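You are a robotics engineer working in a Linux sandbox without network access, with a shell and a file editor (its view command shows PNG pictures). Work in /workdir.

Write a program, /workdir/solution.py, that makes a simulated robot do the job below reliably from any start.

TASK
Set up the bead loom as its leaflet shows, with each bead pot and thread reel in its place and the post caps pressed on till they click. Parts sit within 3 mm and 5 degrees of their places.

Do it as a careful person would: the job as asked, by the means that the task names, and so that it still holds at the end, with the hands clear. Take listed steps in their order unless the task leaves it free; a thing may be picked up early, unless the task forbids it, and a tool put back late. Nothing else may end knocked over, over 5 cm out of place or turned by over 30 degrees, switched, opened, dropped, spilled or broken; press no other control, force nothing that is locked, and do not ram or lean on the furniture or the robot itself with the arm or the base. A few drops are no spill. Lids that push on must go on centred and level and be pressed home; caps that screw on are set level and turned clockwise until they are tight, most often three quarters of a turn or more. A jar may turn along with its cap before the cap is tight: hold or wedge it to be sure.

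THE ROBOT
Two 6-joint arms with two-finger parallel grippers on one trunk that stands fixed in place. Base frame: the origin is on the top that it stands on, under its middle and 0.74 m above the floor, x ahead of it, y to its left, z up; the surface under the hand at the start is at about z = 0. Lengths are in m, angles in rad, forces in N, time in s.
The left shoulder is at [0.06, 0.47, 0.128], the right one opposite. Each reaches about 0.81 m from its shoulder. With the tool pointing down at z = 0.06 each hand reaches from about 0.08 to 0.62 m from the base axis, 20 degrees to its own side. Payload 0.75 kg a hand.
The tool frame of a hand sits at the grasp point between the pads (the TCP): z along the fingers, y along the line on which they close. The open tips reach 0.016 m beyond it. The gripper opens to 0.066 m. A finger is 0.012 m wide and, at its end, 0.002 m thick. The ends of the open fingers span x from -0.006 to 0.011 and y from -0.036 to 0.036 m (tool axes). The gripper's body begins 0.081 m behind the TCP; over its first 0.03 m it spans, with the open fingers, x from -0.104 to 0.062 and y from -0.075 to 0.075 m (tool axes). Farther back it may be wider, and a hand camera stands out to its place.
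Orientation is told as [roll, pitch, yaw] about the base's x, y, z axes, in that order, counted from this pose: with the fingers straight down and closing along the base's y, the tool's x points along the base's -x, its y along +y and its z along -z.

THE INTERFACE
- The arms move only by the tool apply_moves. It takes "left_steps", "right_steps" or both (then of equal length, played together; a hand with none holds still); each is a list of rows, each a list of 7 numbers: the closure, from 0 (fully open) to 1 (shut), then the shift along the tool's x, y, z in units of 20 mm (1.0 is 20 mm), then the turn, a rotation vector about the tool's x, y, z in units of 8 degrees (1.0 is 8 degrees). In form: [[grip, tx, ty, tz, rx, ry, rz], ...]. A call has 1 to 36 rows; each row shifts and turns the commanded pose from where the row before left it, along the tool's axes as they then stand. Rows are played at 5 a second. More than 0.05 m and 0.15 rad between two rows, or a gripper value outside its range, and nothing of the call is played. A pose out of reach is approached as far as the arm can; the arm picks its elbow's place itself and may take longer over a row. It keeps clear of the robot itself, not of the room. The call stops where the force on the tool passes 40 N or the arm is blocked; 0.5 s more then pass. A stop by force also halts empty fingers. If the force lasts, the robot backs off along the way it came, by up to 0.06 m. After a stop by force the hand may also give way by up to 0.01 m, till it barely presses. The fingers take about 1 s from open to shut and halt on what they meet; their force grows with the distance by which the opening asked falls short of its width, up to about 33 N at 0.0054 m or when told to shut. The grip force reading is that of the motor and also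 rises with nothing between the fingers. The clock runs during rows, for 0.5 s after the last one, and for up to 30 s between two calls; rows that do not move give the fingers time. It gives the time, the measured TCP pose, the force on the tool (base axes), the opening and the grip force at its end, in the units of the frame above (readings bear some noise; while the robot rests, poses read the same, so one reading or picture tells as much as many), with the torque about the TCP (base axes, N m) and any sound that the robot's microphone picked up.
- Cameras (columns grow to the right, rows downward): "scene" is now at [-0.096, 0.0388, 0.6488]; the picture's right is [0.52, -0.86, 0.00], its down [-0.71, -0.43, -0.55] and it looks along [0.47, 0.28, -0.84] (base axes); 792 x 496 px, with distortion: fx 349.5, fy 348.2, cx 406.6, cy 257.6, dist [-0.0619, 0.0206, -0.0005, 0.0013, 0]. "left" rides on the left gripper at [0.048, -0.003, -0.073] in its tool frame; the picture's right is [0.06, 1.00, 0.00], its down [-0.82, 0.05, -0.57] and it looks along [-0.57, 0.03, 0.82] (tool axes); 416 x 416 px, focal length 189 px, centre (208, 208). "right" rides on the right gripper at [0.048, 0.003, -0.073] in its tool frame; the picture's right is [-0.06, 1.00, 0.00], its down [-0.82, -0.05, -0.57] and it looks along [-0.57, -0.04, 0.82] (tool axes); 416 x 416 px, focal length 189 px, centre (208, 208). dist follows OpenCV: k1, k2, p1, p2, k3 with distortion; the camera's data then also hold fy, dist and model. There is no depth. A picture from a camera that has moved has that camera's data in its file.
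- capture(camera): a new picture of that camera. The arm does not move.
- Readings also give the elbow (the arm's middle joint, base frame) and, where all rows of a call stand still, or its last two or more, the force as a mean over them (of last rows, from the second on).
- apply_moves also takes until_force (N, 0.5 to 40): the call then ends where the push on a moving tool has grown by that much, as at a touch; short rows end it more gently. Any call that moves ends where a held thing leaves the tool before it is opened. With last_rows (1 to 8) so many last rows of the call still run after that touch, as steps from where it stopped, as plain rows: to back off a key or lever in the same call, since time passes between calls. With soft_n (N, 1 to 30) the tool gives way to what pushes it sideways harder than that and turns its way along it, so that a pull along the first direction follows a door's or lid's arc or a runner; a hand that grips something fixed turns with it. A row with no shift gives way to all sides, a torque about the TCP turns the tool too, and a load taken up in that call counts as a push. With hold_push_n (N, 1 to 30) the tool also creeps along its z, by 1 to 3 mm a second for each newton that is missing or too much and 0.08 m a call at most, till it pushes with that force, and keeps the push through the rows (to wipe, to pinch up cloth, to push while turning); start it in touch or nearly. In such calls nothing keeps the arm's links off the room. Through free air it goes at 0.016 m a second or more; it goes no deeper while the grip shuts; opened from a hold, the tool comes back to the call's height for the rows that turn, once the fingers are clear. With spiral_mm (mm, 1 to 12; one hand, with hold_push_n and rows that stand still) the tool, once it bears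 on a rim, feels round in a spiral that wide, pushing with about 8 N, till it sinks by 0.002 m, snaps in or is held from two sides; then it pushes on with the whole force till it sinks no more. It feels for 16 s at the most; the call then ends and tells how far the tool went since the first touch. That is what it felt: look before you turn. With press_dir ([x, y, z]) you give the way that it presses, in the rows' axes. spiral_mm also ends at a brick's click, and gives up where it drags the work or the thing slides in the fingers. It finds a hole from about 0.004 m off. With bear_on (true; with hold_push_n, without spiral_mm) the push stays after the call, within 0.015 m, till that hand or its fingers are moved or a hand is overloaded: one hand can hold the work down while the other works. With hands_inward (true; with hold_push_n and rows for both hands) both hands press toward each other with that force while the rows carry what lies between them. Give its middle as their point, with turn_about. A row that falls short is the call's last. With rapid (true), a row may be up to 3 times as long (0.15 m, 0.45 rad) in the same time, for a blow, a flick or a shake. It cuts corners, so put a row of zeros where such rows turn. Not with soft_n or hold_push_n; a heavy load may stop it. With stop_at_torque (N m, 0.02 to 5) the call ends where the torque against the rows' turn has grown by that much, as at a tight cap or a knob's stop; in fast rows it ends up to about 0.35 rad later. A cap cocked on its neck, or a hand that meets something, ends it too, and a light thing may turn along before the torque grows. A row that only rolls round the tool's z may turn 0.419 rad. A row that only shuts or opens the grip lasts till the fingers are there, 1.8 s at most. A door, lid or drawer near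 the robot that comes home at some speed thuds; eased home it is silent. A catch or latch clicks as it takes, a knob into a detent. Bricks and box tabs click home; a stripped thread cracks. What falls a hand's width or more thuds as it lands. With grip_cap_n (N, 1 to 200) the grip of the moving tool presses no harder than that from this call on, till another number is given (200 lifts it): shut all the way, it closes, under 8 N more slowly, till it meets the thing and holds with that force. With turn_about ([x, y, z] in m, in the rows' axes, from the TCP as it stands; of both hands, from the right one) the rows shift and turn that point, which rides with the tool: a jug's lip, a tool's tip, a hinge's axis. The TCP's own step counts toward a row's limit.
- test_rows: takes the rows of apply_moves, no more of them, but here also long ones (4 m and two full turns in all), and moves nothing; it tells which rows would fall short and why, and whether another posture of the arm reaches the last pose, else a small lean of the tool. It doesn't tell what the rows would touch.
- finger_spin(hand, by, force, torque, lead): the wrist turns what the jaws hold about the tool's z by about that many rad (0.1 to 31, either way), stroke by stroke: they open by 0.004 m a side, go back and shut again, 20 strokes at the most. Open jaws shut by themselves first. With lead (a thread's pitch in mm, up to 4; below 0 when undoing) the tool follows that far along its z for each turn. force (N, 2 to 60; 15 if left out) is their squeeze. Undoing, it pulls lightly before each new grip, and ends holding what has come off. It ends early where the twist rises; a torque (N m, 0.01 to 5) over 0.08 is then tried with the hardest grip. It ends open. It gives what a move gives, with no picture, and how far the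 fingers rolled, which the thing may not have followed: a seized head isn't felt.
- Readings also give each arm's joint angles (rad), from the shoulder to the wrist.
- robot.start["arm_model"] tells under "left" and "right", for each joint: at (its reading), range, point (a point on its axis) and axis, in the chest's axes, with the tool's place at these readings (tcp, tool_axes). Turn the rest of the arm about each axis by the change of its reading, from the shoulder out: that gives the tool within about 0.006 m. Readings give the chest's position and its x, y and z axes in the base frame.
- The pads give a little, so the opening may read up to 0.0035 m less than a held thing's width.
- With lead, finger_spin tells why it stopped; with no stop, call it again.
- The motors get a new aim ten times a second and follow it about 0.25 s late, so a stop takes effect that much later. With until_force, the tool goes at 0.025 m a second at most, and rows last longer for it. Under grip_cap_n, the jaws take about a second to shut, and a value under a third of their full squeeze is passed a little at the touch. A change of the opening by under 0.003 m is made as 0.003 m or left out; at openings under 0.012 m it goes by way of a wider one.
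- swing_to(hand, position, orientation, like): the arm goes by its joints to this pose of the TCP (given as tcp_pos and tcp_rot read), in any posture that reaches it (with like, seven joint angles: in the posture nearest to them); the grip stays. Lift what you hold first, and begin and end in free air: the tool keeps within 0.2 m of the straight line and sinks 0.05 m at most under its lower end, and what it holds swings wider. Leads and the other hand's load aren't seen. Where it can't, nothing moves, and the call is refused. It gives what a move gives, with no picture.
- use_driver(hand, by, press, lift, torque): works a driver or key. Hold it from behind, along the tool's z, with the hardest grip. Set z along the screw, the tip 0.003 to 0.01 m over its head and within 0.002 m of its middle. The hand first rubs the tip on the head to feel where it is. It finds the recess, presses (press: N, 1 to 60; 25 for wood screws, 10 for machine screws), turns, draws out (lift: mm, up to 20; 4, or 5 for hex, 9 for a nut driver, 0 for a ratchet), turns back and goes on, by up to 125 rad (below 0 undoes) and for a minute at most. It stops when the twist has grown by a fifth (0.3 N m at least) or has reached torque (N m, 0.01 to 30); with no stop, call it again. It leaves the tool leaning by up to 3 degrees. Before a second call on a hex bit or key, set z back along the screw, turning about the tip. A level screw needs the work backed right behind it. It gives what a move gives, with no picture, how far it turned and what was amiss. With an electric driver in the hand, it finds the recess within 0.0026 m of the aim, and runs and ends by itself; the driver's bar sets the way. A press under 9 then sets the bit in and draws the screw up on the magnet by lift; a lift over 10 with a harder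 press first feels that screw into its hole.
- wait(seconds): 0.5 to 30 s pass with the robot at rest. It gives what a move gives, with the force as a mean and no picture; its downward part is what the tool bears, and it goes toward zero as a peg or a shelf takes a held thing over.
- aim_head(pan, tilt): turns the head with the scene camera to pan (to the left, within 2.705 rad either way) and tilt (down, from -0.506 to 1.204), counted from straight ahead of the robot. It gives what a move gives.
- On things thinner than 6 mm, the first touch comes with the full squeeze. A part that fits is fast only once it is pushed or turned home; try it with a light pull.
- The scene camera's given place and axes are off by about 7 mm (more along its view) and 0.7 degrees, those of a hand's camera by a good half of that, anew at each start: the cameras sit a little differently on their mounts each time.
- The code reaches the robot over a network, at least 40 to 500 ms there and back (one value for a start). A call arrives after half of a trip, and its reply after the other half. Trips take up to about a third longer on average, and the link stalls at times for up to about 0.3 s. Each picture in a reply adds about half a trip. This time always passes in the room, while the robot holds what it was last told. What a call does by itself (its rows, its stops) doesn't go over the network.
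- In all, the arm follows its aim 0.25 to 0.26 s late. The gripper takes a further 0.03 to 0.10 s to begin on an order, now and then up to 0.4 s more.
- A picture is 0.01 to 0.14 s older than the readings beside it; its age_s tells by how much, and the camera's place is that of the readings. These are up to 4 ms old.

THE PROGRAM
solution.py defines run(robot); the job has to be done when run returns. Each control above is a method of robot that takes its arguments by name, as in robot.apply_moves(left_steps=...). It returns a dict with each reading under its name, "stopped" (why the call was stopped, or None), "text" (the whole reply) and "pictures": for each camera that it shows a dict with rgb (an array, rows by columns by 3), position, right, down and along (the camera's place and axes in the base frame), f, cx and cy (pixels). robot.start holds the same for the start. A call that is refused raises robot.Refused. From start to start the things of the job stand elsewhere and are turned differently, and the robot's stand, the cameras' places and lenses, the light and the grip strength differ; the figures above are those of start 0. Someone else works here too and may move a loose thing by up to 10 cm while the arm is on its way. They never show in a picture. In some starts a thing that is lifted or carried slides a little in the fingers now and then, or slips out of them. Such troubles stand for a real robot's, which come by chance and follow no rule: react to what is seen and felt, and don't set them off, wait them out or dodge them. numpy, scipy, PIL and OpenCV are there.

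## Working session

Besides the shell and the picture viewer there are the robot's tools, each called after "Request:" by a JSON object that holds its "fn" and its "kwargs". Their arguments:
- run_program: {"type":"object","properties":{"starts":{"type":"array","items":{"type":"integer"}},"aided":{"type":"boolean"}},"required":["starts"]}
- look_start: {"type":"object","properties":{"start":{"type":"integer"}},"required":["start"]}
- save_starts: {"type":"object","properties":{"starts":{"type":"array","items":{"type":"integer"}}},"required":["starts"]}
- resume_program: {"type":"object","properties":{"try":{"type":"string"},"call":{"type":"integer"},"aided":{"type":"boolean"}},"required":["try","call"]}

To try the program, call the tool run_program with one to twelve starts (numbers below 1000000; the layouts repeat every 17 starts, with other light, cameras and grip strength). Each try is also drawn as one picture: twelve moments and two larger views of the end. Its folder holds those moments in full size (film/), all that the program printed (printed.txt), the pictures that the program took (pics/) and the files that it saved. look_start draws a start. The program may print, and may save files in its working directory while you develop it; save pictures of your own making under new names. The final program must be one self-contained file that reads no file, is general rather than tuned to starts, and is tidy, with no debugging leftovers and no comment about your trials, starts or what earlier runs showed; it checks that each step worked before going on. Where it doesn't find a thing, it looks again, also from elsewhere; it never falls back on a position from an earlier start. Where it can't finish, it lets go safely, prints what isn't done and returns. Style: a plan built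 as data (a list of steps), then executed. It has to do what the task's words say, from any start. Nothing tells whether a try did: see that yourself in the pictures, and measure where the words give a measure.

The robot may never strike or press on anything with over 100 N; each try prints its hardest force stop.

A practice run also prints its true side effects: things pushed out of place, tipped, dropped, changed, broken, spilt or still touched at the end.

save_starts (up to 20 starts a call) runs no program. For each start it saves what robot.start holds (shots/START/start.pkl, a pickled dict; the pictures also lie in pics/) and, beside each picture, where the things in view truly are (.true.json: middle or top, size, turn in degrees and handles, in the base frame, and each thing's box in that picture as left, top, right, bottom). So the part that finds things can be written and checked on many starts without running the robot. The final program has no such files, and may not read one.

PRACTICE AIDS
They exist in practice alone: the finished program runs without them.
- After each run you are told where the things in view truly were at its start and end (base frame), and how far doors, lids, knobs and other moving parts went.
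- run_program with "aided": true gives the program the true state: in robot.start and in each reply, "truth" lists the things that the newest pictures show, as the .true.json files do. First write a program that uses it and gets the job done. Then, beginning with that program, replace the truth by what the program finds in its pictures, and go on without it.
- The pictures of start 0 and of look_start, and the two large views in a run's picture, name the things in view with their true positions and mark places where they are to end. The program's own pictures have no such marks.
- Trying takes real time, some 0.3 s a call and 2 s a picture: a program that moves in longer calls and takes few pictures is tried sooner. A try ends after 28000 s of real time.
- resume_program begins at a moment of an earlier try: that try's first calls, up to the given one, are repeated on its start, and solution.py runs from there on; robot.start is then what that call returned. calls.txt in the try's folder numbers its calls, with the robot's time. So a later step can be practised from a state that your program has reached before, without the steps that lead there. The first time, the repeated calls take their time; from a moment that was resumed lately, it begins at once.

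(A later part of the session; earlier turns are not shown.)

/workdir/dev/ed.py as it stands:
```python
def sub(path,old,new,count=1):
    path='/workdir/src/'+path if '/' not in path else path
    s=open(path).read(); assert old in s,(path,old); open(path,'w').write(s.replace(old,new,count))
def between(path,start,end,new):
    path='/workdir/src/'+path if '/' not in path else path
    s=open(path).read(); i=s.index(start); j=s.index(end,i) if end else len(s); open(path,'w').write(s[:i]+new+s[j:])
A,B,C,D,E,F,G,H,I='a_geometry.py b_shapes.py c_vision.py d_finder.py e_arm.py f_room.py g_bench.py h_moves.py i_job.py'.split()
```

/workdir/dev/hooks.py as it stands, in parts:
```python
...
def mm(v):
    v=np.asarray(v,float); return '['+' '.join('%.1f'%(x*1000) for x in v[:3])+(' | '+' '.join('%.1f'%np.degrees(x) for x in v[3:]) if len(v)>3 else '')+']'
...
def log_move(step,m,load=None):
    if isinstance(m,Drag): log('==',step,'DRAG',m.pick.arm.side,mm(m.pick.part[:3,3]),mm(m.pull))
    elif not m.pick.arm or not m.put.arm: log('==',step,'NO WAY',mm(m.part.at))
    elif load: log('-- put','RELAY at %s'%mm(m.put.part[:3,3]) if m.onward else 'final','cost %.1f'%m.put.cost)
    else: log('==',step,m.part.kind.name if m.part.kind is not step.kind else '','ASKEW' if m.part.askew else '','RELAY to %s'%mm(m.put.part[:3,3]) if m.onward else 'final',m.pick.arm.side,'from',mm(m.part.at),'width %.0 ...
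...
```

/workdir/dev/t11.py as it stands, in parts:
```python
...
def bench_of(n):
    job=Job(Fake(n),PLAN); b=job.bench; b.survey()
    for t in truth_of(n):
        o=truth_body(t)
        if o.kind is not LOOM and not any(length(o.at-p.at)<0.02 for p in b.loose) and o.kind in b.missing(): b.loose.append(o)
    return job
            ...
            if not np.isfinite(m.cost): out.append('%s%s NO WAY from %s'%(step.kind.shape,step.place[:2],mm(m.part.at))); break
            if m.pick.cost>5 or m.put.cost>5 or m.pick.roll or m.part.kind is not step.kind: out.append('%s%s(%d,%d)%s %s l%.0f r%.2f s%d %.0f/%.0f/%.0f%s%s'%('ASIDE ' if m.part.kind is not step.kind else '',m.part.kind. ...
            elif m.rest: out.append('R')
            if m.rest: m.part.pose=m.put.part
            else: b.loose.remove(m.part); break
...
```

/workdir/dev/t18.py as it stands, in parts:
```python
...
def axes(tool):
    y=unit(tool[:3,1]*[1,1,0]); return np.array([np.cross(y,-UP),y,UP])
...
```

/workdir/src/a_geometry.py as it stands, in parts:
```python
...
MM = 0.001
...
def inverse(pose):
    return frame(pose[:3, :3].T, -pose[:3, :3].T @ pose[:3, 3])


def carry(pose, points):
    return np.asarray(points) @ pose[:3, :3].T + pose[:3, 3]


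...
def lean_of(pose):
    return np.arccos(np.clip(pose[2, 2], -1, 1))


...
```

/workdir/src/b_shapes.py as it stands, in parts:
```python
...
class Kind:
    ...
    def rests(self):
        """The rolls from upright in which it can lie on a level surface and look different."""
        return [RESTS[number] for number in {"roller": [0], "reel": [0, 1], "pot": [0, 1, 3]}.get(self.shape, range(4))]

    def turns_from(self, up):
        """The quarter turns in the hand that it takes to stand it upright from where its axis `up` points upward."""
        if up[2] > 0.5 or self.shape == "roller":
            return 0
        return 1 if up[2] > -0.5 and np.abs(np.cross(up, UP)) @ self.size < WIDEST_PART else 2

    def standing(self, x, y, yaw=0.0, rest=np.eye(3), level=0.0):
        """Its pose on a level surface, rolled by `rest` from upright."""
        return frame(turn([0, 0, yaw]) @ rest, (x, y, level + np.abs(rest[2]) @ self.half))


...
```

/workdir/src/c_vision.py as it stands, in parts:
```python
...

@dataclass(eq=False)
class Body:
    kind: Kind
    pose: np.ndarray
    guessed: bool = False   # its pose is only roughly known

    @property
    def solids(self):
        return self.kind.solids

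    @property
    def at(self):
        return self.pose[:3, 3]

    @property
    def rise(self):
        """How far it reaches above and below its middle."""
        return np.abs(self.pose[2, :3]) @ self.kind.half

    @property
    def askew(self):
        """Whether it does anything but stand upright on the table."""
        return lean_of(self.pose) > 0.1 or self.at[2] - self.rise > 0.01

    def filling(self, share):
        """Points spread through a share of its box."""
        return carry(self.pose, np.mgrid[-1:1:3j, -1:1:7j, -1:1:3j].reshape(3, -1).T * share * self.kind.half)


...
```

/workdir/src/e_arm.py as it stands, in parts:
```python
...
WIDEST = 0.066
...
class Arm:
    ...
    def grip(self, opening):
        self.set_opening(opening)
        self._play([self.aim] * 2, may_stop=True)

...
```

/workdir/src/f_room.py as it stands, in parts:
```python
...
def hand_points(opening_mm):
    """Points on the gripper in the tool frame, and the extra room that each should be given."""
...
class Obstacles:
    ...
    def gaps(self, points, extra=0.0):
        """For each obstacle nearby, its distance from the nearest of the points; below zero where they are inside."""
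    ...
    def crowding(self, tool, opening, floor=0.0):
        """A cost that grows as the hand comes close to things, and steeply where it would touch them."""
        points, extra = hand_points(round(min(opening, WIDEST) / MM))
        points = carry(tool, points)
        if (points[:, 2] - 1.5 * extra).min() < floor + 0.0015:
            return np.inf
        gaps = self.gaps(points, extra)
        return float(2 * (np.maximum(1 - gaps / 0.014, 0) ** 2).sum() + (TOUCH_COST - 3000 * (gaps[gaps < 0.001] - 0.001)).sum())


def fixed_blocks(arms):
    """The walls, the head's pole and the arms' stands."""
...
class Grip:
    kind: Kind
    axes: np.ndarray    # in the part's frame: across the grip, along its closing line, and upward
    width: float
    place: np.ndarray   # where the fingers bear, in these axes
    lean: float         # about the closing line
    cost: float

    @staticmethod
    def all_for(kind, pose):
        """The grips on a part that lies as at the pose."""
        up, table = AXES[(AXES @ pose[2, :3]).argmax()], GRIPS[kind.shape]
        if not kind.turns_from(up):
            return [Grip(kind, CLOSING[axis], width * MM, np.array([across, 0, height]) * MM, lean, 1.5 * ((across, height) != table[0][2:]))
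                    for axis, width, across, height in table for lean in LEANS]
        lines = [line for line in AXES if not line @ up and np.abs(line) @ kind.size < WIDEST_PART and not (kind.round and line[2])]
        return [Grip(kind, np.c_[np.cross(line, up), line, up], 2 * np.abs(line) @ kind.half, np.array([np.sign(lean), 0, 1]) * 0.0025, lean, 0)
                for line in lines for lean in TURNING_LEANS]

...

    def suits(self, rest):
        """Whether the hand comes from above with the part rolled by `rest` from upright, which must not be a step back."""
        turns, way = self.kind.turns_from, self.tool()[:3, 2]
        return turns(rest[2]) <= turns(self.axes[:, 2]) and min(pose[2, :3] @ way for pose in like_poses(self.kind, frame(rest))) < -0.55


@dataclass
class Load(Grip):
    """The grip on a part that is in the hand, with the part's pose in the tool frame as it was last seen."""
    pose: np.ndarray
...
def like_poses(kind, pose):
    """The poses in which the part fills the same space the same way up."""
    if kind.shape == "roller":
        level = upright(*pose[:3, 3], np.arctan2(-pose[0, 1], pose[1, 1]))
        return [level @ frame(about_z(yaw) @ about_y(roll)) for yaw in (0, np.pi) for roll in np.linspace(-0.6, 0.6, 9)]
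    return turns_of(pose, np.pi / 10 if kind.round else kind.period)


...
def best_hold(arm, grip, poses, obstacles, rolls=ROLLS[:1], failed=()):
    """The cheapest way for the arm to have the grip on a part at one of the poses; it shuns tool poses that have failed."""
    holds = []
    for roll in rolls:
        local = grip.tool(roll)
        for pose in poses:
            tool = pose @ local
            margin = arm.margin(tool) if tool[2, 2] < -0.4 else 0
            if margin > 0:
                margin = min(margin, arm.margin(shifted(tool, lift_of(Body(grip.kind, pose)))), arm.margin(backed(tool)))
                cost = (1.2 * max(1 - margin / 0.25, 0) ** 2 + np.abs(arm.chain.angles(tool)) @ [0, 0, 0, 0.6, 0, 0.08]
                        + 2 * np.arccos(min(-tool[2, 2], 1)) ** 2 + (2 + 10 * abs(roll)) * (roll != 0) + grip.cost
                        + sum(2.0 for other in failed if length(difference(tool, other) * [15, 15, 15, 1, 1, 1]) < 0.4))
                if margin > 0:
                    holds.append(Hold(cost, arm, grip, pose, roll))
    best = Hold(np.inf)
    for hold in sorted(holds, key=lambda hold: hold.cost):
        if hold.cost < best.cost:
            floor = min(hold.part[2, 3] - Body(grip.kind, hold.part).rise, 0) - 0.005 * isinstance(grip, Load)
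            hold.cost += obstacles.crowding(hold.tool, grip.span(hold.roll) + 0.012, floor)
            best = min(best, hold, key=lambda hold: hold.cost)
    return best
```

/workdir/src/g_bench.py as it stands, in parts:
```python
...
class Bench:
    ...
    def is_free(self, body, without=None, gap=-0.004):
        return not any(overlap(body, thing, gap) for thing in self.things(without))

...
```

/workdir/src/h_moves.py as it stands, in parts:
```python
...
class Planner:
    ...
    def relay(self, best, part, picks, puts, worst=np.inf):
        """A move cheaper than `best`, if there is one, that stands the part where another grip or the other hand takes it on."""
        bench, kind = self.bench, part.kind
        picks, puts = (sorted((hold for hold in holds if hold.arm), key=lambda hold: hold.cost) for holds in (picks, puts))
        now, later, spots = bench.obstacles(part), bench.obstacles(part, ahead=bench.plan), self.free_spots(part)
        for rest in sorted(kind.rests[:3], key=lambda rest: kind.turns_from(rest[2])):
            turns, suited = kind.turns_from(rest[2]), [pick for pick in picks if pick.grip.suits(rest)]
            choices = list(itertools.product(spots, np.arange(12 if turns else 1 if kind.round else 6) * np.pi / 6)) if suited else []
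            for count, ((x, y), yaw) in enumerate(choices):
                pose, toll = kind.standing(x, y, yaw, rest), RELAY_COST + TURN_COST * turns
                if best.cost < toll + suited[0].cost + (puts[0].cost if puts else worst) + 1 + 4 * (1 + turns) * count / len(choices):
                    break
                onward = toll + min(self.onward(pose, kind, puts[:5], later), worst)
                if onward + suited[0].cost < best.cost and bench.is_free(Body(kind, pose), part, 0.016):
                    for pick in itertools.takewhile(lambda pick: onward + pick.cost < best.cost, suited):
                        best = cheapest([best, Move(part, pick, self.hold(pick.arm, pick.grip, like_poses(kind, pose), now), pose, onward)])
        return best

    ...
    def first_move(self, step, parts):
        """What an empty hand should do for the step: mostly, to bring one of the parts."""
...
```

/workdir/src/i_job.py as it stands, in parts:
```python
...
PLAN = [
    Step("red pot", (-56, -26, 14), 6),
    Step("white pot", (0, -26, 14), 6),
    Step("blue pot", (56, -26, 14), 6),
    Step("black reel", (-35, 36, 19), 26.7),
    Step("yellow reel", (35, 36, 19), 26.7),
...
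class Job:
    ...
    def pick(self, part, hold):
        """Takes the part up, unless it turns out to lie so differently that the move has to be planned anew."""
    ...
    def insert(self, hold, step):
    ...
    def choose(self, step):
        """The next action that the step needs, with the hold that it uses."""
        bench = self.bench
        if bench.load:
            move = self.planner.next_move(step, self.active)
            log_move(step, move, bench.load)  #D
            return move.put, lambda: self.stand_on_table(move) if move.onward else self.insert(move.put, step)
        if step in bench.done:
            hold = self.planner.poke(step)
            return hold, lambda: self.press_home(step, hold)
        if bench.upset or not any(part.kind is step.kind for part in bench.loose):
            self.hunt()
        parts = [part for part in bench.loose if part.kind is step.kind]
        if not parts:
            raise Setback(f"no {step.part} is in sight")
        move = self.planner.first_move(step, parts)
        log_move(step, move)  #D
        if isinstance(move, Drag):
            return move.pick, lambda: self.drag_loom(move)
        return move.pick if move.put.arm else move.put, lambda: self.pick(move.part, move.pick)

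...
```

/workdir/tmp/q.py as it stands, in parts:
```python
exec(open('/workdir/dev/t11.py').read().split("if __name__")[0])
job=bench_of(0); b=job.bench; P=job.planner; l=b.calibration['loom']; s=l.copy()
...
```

```bash
cd /workdir && python3 - <<'E'
import sys; sys.path.insert(0,'dev')
from ed import *
sub(I,"if bench.upset or not any(","if step.kind in bench.upset or not any(")
s=open('dev/t11.py').read()
s=s.replace("m.rest","m.onward").replace("m.pick.grip.spot","m.pick.grip.cost").replace("m.part.pose=m.put.part","m.part.pose=m.stop")
open('dev/t11.py','w').write(s)
E
cat > dev/t39.py <<'E'
# planner on fallen parts
exec(open('/workdir/dev/t11.py').read().split("if __name__")[0])
rng=np.random.default_rng(int(sys.argv[1]))
for n in map(int,sys.argv[2:]):
    job=bench_of(n); b=job.bench; P=job.planner
    for step in PLAN:
        parts=[p for p in b.loose if p.kind is step.kind]
        if not parts: continue
        part=parts[0]; k=part.kind
        if k.shape!='roller' and rng.random()<0.5:
            t=time.process_time()
            while True:
                pose=k.standing(*(part.at[:2]+rng.normal(0,0.05,2)),rng.uniform(0,6.3),k.rests[rng.integers(1,len(k.rests))] if k.shape!='comb' else k.rests[1])
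                if b.is_free(Body(k,pose),part,0.002) and Obstacles(fixed_blocks(b.arms)+b.clutter).gaps(Body(k,pose).filling(1)).min()>0: break
            part.pose=pose; out=['%d %s at %s tilt %.0f:'%(n,k.shape,mm(part.at),np.degrees(lean_of(pose)))]
            for _ in range(6):
                m=P.first_move(step,[part])
                if isinstance(m,Drag): out.append('DRAG'); break
                if not np.isfinite(m.cost): out.append('NO WAY'); break
                out.append('[%s%s l%.0f w%.0f %.0f/%.0f/%.0f>%s]'%('ASIDE ' if m.part is not part else '',m.pick.arm.side[0],np.degrees(m.pick.grip.lean),m.pick.grip.width*1000,m.pick.cost,m.put.cost,m.onward,'%.0f'%np.degrees(lean_of(m.stop)) if m.onward else 'home'))
                if not m.onward: break
                m.part.pose=m.stop
            print(*out,'cpu %.0f'%(time.process_time()-t),flush=True)
        b.loose.remove(part); b.done.append(step)
E
(timeout 550 python3 dev/t39.py 1 1 3 5 > tmp/o1 2>&1 & timeout 550 python3 dev/t39.py 2 8 10 14 > tmp/o2 2>&1; wait); cat tmp/o1 tmp/o2
```

```text
1 pot at [192.2 -162.5 18.0] tilt 90: [r l0 w36 1/0/18>90] [r l-48 w36 3/2/6>0] [r l24 w36 1/2/0>home] cpu 8
1 reel at [523.2 -146.5 14.5] tilt 90: [r l0 w29 0/0/18>90] [r l-48 w29 3/2/5>0] [l l-24 w29 2/0/0>home] cpu 5
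1 comb at [42.3 274.4 10.8] tilt 90: NO WAY cpu 0
1 comb at [343.2 398.1 10.8] tilt 90: [l l0 w60 0/0/33>90] [l l-48 w60 3/2/18>90] [r l42 w22 2/2/4>0] [l l12 w22 1/0/0>home] cpu 8
1 post at [230.0 351.0 32.0] tilt 180: [ASIDE l l0 w20 2/0/3>0] [l l42 w26 7/152/22>90] [r l-42 w26 4/2/4>0] [l l12 w22 1/0/0>home] cpu 35
1 cap at [420.7 -52.9 14.8] tilt 90: [r l-24 w16 0/1/18>90] [r l42 w34 3/5/4>0] [l l-24 w34 1/1/0>home] cpu 9
3 pot at [186.7 -116.7 14.0] tilt 180: [l l42 w36 2/5/19>90] [r l-48 w36 3/2/4>0] [l l0 w36 0/1/0>home] cpu 12
3 reel at [375.4 379.8 14.5] tilt 90: [l l0 w29 0/1/18>90] [r l42 w29 2/2/3>0] [l l0 w29 0/0/0>home] cpu 9
3 post at [528.9 486.9 12.8] tilt 90: [l l0 w22 2/0/18>90] [l l-42 w22 2/3/3>0] [l l0 w22 0/0/0>home] cpu 5
3 post at [96.1 210.5 32.0] tilt 180: [ASIDE l l-12 w30 3/0/3>0] [l l42 w26 177/5/18>90] [r l-48 w26 2/2/3>0] [l l0 w22 0/0/0>home] cpu 36
3 cap at [488.6 -130.3 8.0] tilt 180: [r l-48 w30 73/2/18>90] [l l24 w30 1/1/18>90] [l l42 w30 1/3/3>0] [l l0 w34 0/1/0>home] cpu 24
3 cap at [192.8 -64.3 8.0] tilt 180: [r l-48 w30 4/2/18>90] [l l42 w30 2/3/3>0] [l l0 w34 0/0/0>home] cpu 9
5 pot at [404.4 -176.7 18.0] tilt 90: [r l0 w36 0/0/19>90] [r l-48 w36 4/2/5>0] [r l-12 w36 0/2/0>home] cpu 7
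5 reel at [452.5 40.4 14.5] tilt 90: [r l0 w29 2/0/18>90] [r l42 w29 2/3/3>0] [l l-12 w29 0/0/0>home] cpu 8
5 reel at [374.1 397.1 14.5] tilt 90: [l l0 w29 1/0/18>90] [l l42 w29 1/3/3>0] [r l-12 w29 0/0/0>home] cpu 3
5 comb at [88.1 250.7 10.8] tilt 90: NO WAY cpu 0
5 comb at [196.5 376.5 10.8] tilt 90: [l l24 w60 58/1/33>90] [l l-42 w60 3/2/19>90] [l l-42 w22 2/2/4>0] [l l0 w22 0/1/0>home] cpu 9
5 post at [468.0 162.1 32.0] tilt 180: [l l-48 w22 3/37/55>90] [l l0 w22 0/0/18>90] [l l0 w22 0/0/18>90] [l l0 w22 0/0/18>90] [l l0 w22 0/0/18>90] [l l0 w22 0/0/18>90] cpu 33
5 post at [439.0 310.9 32.0] tilt 180: [l l-48 w22 7/2/55>90] [l l0 w22 0/0/18>90] [l l-42 w22 2/2/4>0] [l l-24 w22 1/1/0>home] cpu 18
5 cap at [181.9 -226.9 8.0] tilt 180: [r l-48 w34 725/2/18>90] [l l42 w34 3/2/3>0] [l l0 w34 0/0/0>home] cpu 17
5 cap at [163.1 -107.7 8.0] tilt 180: NO WAY cpu 13
8 pot at [149.2 -203.5 18.0] tilt 90: [r l-24 w36 1/1/19>90] [l l0 w36 0/0/18>90] [l l0 w36 0/0/18>90] [l l0 w36 0/0/18>90] [l l0 w36 0/0/18>90] [l l0 w36 0/0/18>90] cpu 25
8 pot at [466.3 -26.1 14.0] tilt 180: [r l42 w36 3/2/19>90] [l l-48 w36 6/3/4>0] [l l0 w36 0/1/0>home] cpu 12
8 reel at [336.7 404.6 14.5] tilt 90: [l l24 w29 0/1/18>90] [l l42 w29 2/2/3>0] [l l0 w29 0/0/0>home] cpu 3
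8 post at [36.8 293.0 32.0] tilt 180: [l l42 w22 7/4/19>90] [r l42 w22 3/2/3>0] [l l12 w22 0/0/0>home] cpu 8
8 post at [230.8 394.4 10.8] tilt 90: [l l24 w26 1/1/18>90] [l l-48 w26 2/1/4>0] [l l0 w22 0/1/0>home] cpu 3
8 cap at [374.6 -101.2 14.8] tilt 90: [r l0 w16 0/0/18>90] [r l0 w16 0/0/18>90] [r l0 w16 0/0/18>90] [r l0 w16 0/0/18>90] [r l0 w16 0/0/18>90] [r l0 w16 0/0/18>90] cpu 52
8 cap at [110.6 -64.2 8.0] tilt 180: [r l-48 w34 223/2/18>90] [l l42 w34 2/2/4>0] [r l-12 w34 0/1/0>home] cpu 18
8 cap at [467.9 -110.4 14.8] tilt 90: [r l0 w34 1/0/18>90] [l l42 w34 2/2/3>0] [r l0 w34 0/0/0>home] cpu 6
10 pot at [371.4 -114.1 18.0] tilt 90: [r l0 w36 0/0/19>90] [r l24 w36 1/1/18>90] [r l24 w36 1/1/18>90] [r l24 w36 1/1/18>90] [r l24 w36 1/1/18>90] [r l24 w36 1/1/18>90] cpu 18
10 comb at [440.1 496.3 10.8] tilt 90: [l l-24 w60 1/1/33>90] [l l-42 w60 3/3/19>90] [l l-42 w22 2/3/3>0] [l l0 w22 0/0/0>home] cpu 12
10 post at [366.8 371.2 32.0] tilt 180: [l l42 w22 3/3/18>90] [r l-48 w22 3/2/4>0] [l l-24 w22 1/1/0>home] cpu 12
10 post at [359.1 445.8 12.8] tilt 90: [l l0 w22 0/0/18>90] [l l-48 w22 2/1/3>0] [l l0 w22 0/0/0>home] cpu 2
10 post at [229.3 323.3 12.8] tilt 90: [l l0 w22 48/0/18>90] [l l42 w22 2/2/3>0] [r l0 w22 0/1/0>home] cpu 5
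10 post at [71.2 265.1 32.0] tilt 180: [ASIDE l l-24 w34 1/1/3>0] [l l-48 w22 2/98/19>90] [r l-48 w22 2/2/3>0] [r l0 w22 0/0/0>home] cpu 21
10 cap at [242.4 -161.5 16.8] tilt 90: [r l0 w16 0/0/18>90] [r l0 w16 0/0/18>90] [r l0 w16 0/0/18>90] [r l0 w16 0/0/18>90] [r l0 w16 0/0/18>90] [r l0 w16 0/0/18>90] cpu 45
10 cap at [455.9 452.2 8.0] tilt 180: NO WAY cpu 15
10 cap at [410.4 74.4 16.8] tilt 90: [l l0 w16 0/0/18>90] [l l42 w30 2/2/4>0] [l l12 w34 0/1/0>home] cpu 6
14 pot at [361.0 -45.9 18.0] tilt 90: [r l0 w36 0/1/18>90] [r l0 w36 1/1/18>90] [r l0 w36 1/1/18>90] [r l0 w36 1/1/18>90] [r l0 w36 1/1/18>90] [r l0 w36 1/1/18>90] cpu 26
14 reel at [447.8 5.2 14.5] tilt 90: [l l-48 w29 4/2/3>0] [l l0 w29 0/0/0>home] cpu 3
14 comb at [-26.2 215.9 10.8] tilt 90: NO WAY cpu 0
14 post at [175.0 171.6 10.8] tilt 90: [l l0 w26 0/0/18>90] [l l-48 w26 2/2/3>0] [l l0 w22 0/0/0>home] cpu 3
14 post at [309.1 441.1 12.8] tilt 90: [l l0 w22 0/0/18>90] [l l-48 w22 2/1/3>0] [l l0 w22 0/0/0>home] cpu 4
14 cap at [219.1 -46.3 14.8] tilt 90: [l l0 w16 1/0/18>90] [l l42 w34 2/2/3>0] [l l12 w34 0/1/0>home] cpu 18
14 cap at [292.1 -95.7 16.8] tilt 90: [r l0 w30 0/1/18>90] [r l42 w30 3/2/3>0] [r l-12 w34 0/1/0>home] cpu 15
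```

```bash
cd /workdir && python3 - <<'E'
import sys; sys.path.insert(0,'dev')
from ed import *
between(F,'''    def suits(self, rest):''','''@dataclass
class Load''','''    def suits(self, rest):
        """Whether it can put the part on the table rolled by `rest` from upright, which must not be a step back."""
        kind = self.kind
        tools = (pose @ self.tool() for pose in like_poses(kind, kind.standing(0, 0, 0, rest)))
        return kind.turns_from(rest[2]) <= kind.turns_from(self.axes[:, 2]) and any(
            tool[2, 2] < -0.55 and headroom(tool, self.width + 0.012) > self.floor for tool in tools)


''')
sub(F,'''    cost: float

    @staticmethod
    def all_for''','''    cost: float
    floor = 0.0         # the height that the hand has to stay above

    @staticmethod
    def all_for''')
sub(F,'''    pose: np.ndarray
    askew: bool = False

    def tool(self, roll=0.0):
        return inverse(self.pose)
''','''    pose: np.ndarray
    askew: bool = False
    floor = -0.005      # it has to be put down even if it has slid up between the fingers

    def tool(self, roll=0.0):
        return inverse(self.pose)
''')
sub(F,'''@dataclass
class Block:''','''def headroom(tool, opening):
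    """How far the hand could sink before it came too near the table."""
    points, extra = hand_points(round(min(opening, WIDEST) / MM))
    return (points @ tool[2, :3] - 1.5 * extra).min() + tool[2, 3] - 0.0015


@dataclass
class Block:''')
sub(F,'''        points, extra = hand_points(round(min(opening, WIDEST) / MM))
        points = carry(tool, points)
        if (points[:, 2] - 1.5 * extra).min() < floor + 0.0015:
            return np.inf
        gaps = self.gaps(points, extra)
''','''        if headroom(tool, opening) < floor:
            return np.inf
        points, extra = hand_points(round(min(opening, WIDEST) / MM))
        gaps = self.gaps(carry(tool, points), extra)
''')
sub(F,"- 0.005 * isinstance(grip, Load)","+ grip.floor")
sub(H,"sorted(kind.rests[:3], key=","sorted(kind.rests, key=")
sub(H,"np.arange(12 if turns else 1 if kind.round else 6)","np.arange(12 if abs(rest[2, 2]) < 0.5 else 1 if kind.round else 6)")
E
(timeout 550 python3 dev/t39.py 1 1 3 5 > tmp/o1 2>&1 & timeout 550 python3 dev/t39.py 2 8 10 14 > tmp/o2 2>&1; wait); cat tmp/o1 tmp/o2
```

```text
1 pot at [192.2 -162.5 18.0] tilt 90: [r l24 w36 1/1/18>90] [r l42 w36 1/3/3>0] [l l0 w36 0/1/0>home] cpu 8
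1 reel at [523.2 -146.5 14.5] tilt 90: [r l0 w29 0/0/19>90] [r l-48 w29 3/2/5>0] [l l-24 w29 2/0/0>home] cpu 7
1 comb at [42.3 274.4 10.8] tilt 90: NO WAY cpu 0
1 comb at [343.2 398.1 10.8] tilt 90: [l l0 w60 0/0/33>90] [l l-48 w60 3/2/18>90] [r l42 w22 2/2/4>0] [l l12 w22 1/0/0>home] cpu 10
1 post at [230.0 351.0 32.0] tilt 180: [l l0 w26 1/0/33>180] [l l48 w22 2/4/21>90] [r l-42 w22 3/2/4>0] [l l0 w22 1/0/0>home] cpu 31
1 cap at [420.7 -52.9 14.8] tilt 90: [r l-24 w16 0/2/18>90] [r l42 w34 2/5/4>0] [l l-24 w34 1/1/0>home] cpu 10
3 pot at [186.7 -116.7 14.0] tilt 180: [l l42 w36 2/5/19>90] [r l-48 w36 3/2/4>0] [l l0 w36 0/1/0>home] cpu 15
3 reel at [375.4 379.8 14.5] tilt 90: [l l0 w29 0/1/18>90] [r l42 w29 2/2/3>0] [l l0 w29 0/0/0>home] cpu 6
3 post at [528.9 486.9 12.8] tilt 90: [l l0 w22 2/0/18>90] [l l-42 w22 2/3/3>0] [l l0 w22 0/0/0>home] cpu 4
3 post at [96.1 210.5 32.0] tilt 180: [l l-24 w26 2/1/32>180] [l l-48 w22 3/3/18>90] [l l-42 w22 2/2/3>0] [l l0 w22 0/0/0>home] cpu 18
3 cap at [488.6 -130.3 8.0] tilt 180: [r l-24 w30 1/1/33>180] [r l-48 w30 2/2/19>90] [l l42 w30 2/3/3>0] [l l0 w34 0/1/0>home] cpu 11
3 cap at [192.8 -64.3 8.0] tilt 180: [r l-48 w30 4/2/19>90] [l l42 w30 2/3/3>0] [l l0 w34 0/0/0>home] cpu 6
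5 pot at [404.4 -176.7 18.0] tilt 90: [r l0 w36 0/0/18>90] [r l42 w36 2/2/5>0] [r l-12 w36 0/2/0>home] cpu 5
5 reel at [452.5 40.4 14.5] tilt 90: [r l0 w29 2/0/18>90] [r l42 w29 2/3/3>0] [l l-12 w29 0/0/0>home] cpu 7
5 reel at [374.1 397.1 14.5] tilt 90: [l l0 w29 1/0/18>90] [l l42 w29 1/3/3>0] [r l-12 w29 0/0/0>home] cpu 4
5 comb at [88.1 250.7 10.8] tilt 90: NO WAY cpu 0
5 comb at [196.5 376.5 10.8] tilt 90: [l l24 w60 58/1/33>90] [l l-42 w60 3/2/19>90] [l l-42 w22 2/2/4>0] [l l0 w22 0/1/0>home] cpu 9
5 post at [468.0 162.1 32.0] tilt 180: [l l0 w26 0/0/32>180] [l l48 w22 2/3/18>90] [r l-48 w22 3/2/3>0] [r l0 w22 0/0/0>home] cpu 14
5 post at [439.0 310.9 32.0] tilt 180: [l l0 w26 0/0/32>180] [l l48 w22 3/3/18>90] [r l-48 w22 3/2/3>0] [r l0 w22 0/0/0>home] cpu 15
5 cap at [181.9 -226.9 8.0] tilt 180: [r l24 w30 57/1/33>180] [r l-48 w30 2/2/20>90] [l l42 w30 3/2/3>0] [l l0 w34 0/0/0>home] cpu 15
5 cap at [163.1 -107.7 8.0] tilt 180: [r l0 w34 1/0/33>180] [r l-48 w30 2/2/20>90] [l l42 w30 3/3/5>0] [r l0 w34 1/1/0>home] cpu 11
8 pot at [149.2 -203.5 18.0] tilt 90: [r l-24 w36 1/2/20>90] [r l0 w36 0/0/19>90] [r l0 w36 0/0/19>90] [r l0 w36 0/0/19>90] [r l0 w36 0/0/19>90] [r l0 w36 0/0/19>90] cpu 42
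8 pot at [466.3 -26.1 14.0] tilt 180: [l l-48 w36 4/3/20>90] [r l42 w36 3/2/4>0] [r l12 w36 0/2/0>home] cpu 15
8 reel at [336.7 404.6 14.5] tilt 90: [l l24 w29 0/1/18>90] [l l42 w29 2/2/3>0] [l l0 w29 0/0/0>home] cpu 5
8 post at [36.8 293.0 32.0] tilt 180: [l l42 w22 7/4/19>90] [r l42 w22 3/2/3>0] [l l12 w22 0/0/0>home] cpu 9
8 post at [230.8 394.4 10.8] tilt 90: [l l24 w26 1/1/18>90] [l l-48 w26 2/1/4>0] [l l0 w22 0/1/0>home] cpu 3
8 cap at [374.6 -101.2 14.8] tilt 90: [r l0 w16 0/0/19>90] [l l42 w34 2/2/3>0] [l l0 w34 0/0/0>home] cpu 11
8 cap at [110.6 -64.2 8.0] tilt 180: [r l-24 w34 163/1/33>180] [r l-48 w34 2/2/19>90] [l l42 w34 2/2/4>0] [r l-12 w34 0/1/0>home] cpu 14
8 cap at [467.9 -110.4 14.8] tilt 90: [r l0 w34 1/0/19>90] [l l42 w34 2/2/3>0] [r l0 w34 0/0/0>home] cpu 5
10 pot at [371.4 -114.1 18.0] tilt 90: [r l0 w36 0/0/19>90] [r l0 w36 0/0/19>90] [r l0 w36 0/0/19>90] [r l0 w36 0/0/19>90] [r l0 w36 0/0/19>90] [r l0 w36 0/0/19>90] cpu 24
10 comb at [440.1 496.3 10.8] tilt 90: [l l-24 w60 1/1/33>90] [l l-42 w60 3/3/19>90] [l l-42 w22 2/3/3>0] [l l0 w22 0/0/0>home] cpu 12
10 post at [366.8 371.2 32.0] tilt 180: [l l42 w22 3/3/18>90] [r l-48 w22 3/2/4>0] [l l-24 w22 1/1/0>home] cpu 7
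10 post at [359.1 445.8 12.8] tilt 90: [l l0 w22 0/0/18>90] [l l-48 w22 2/1/3>0] [l l0 w22 0/0/0>home] cpu 2
10 post at [229.3 323.3 12.8] tilt 90: [l l0 w22 48/0/18>90] [l l42 w22 2/2/3>0] [r l0 w22 0/1/0>home] cpu 5
10 post at [71.2 265.1 32.0] tilt 180: [ASIDE l l-24 w34 1/1/3>0] [l l-24 w22 1/1/32>180] [l l42 w22 1/3/18>90] [r l-42 w22 2/2/4>0] [r l12 w22 1/0/0>home] cpu 31
10 cap at [242.4 -161.5 16.8] tilt 90: [r l0 w16 0/1/19>90] [r l24 w30 1/1/18>90] [r l24 w30 1/1/18>90] [r l24 w30 1/1/18>90] [r l24 w30 1/1/18>90] [r l24 w30 1/1/18>90] cpu 39
10 cap at [455.9 452.2 8.0] tilt 180: [l l0 w30 0/0/33>180] [l l-48 w34 2/4/19>90] [r l42 w34 2/2/4>0] [r l0 w34 0/1/0>home] cpu 10
10 cap at [410.4 74.4 16.8] tilt 90: [l l0 w16 0/0/18>90] [l l42 w30 2/2/4>0] [l l12 w34 0/1/0>home] cpu 5
14 pot at [361.0 -45.9 18.0] tilt 90: [r l0 w36 0/1/19>90] [r l0 w36 1/1/19>90] [r l0 w36 1/1/19>90] [r l0 w36 1/1/19>90] [r l0 w36 1/1/19>90] [r l0 w36 1/1/19>90] cpu 33
14 reel at [447.8 5.2 14.5] tilt 90: [l l-48 w29 4/2/3>0] [l l0 w29 0/0/0>home] cpu 1
14 comb at [-26.2 215.9 10.8] tilt 90: NO WAY cpu 0
14 post at [175.0 171.6 10.8] tilt 90: [l l0 w26 0/0/18>90] [l l-48 w26 2/2/3>0] [l l0 w22 0/0/0>home] cpu 3
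14 post at [309.1 441.1 12.8] tilt 90: [l l0 w22 0/0/18>90] [l l-48 w22 2/1/3>0] [l l0 w22 0/0/0>home] cpu 4
14 cap at [219.1 -46.3 14.8] tilt 90: [l l0 w16 1/0/18>90] [l l42 w34 2/2/3>0] [l l12 w34 0/1/0>home] cpu 13
14 cap at [292.1 -95.7 16.8] tilt 90: [r l0 w30 0/1/18>90] [r l42 w30 2/2/3>0] [r l-12 w34 0/1/0>home] cpu 9
```

```bash
cd /workdir && ls && wc -l src/*.py && nproc
```

```text
dev
pics
runs
shots
solution.py
src
start0
tmp
   145 src/a_geometry.py
   123 src/b_shapes.py
   303 src/c_vision.py
   198 src/d_finder.py
   289 src/e_arm.py
   299 src/f_room.py
   244 src/g_bench.py
   226 src/h_moves.py
   493 src/i_job.py
  2320 total
2
```

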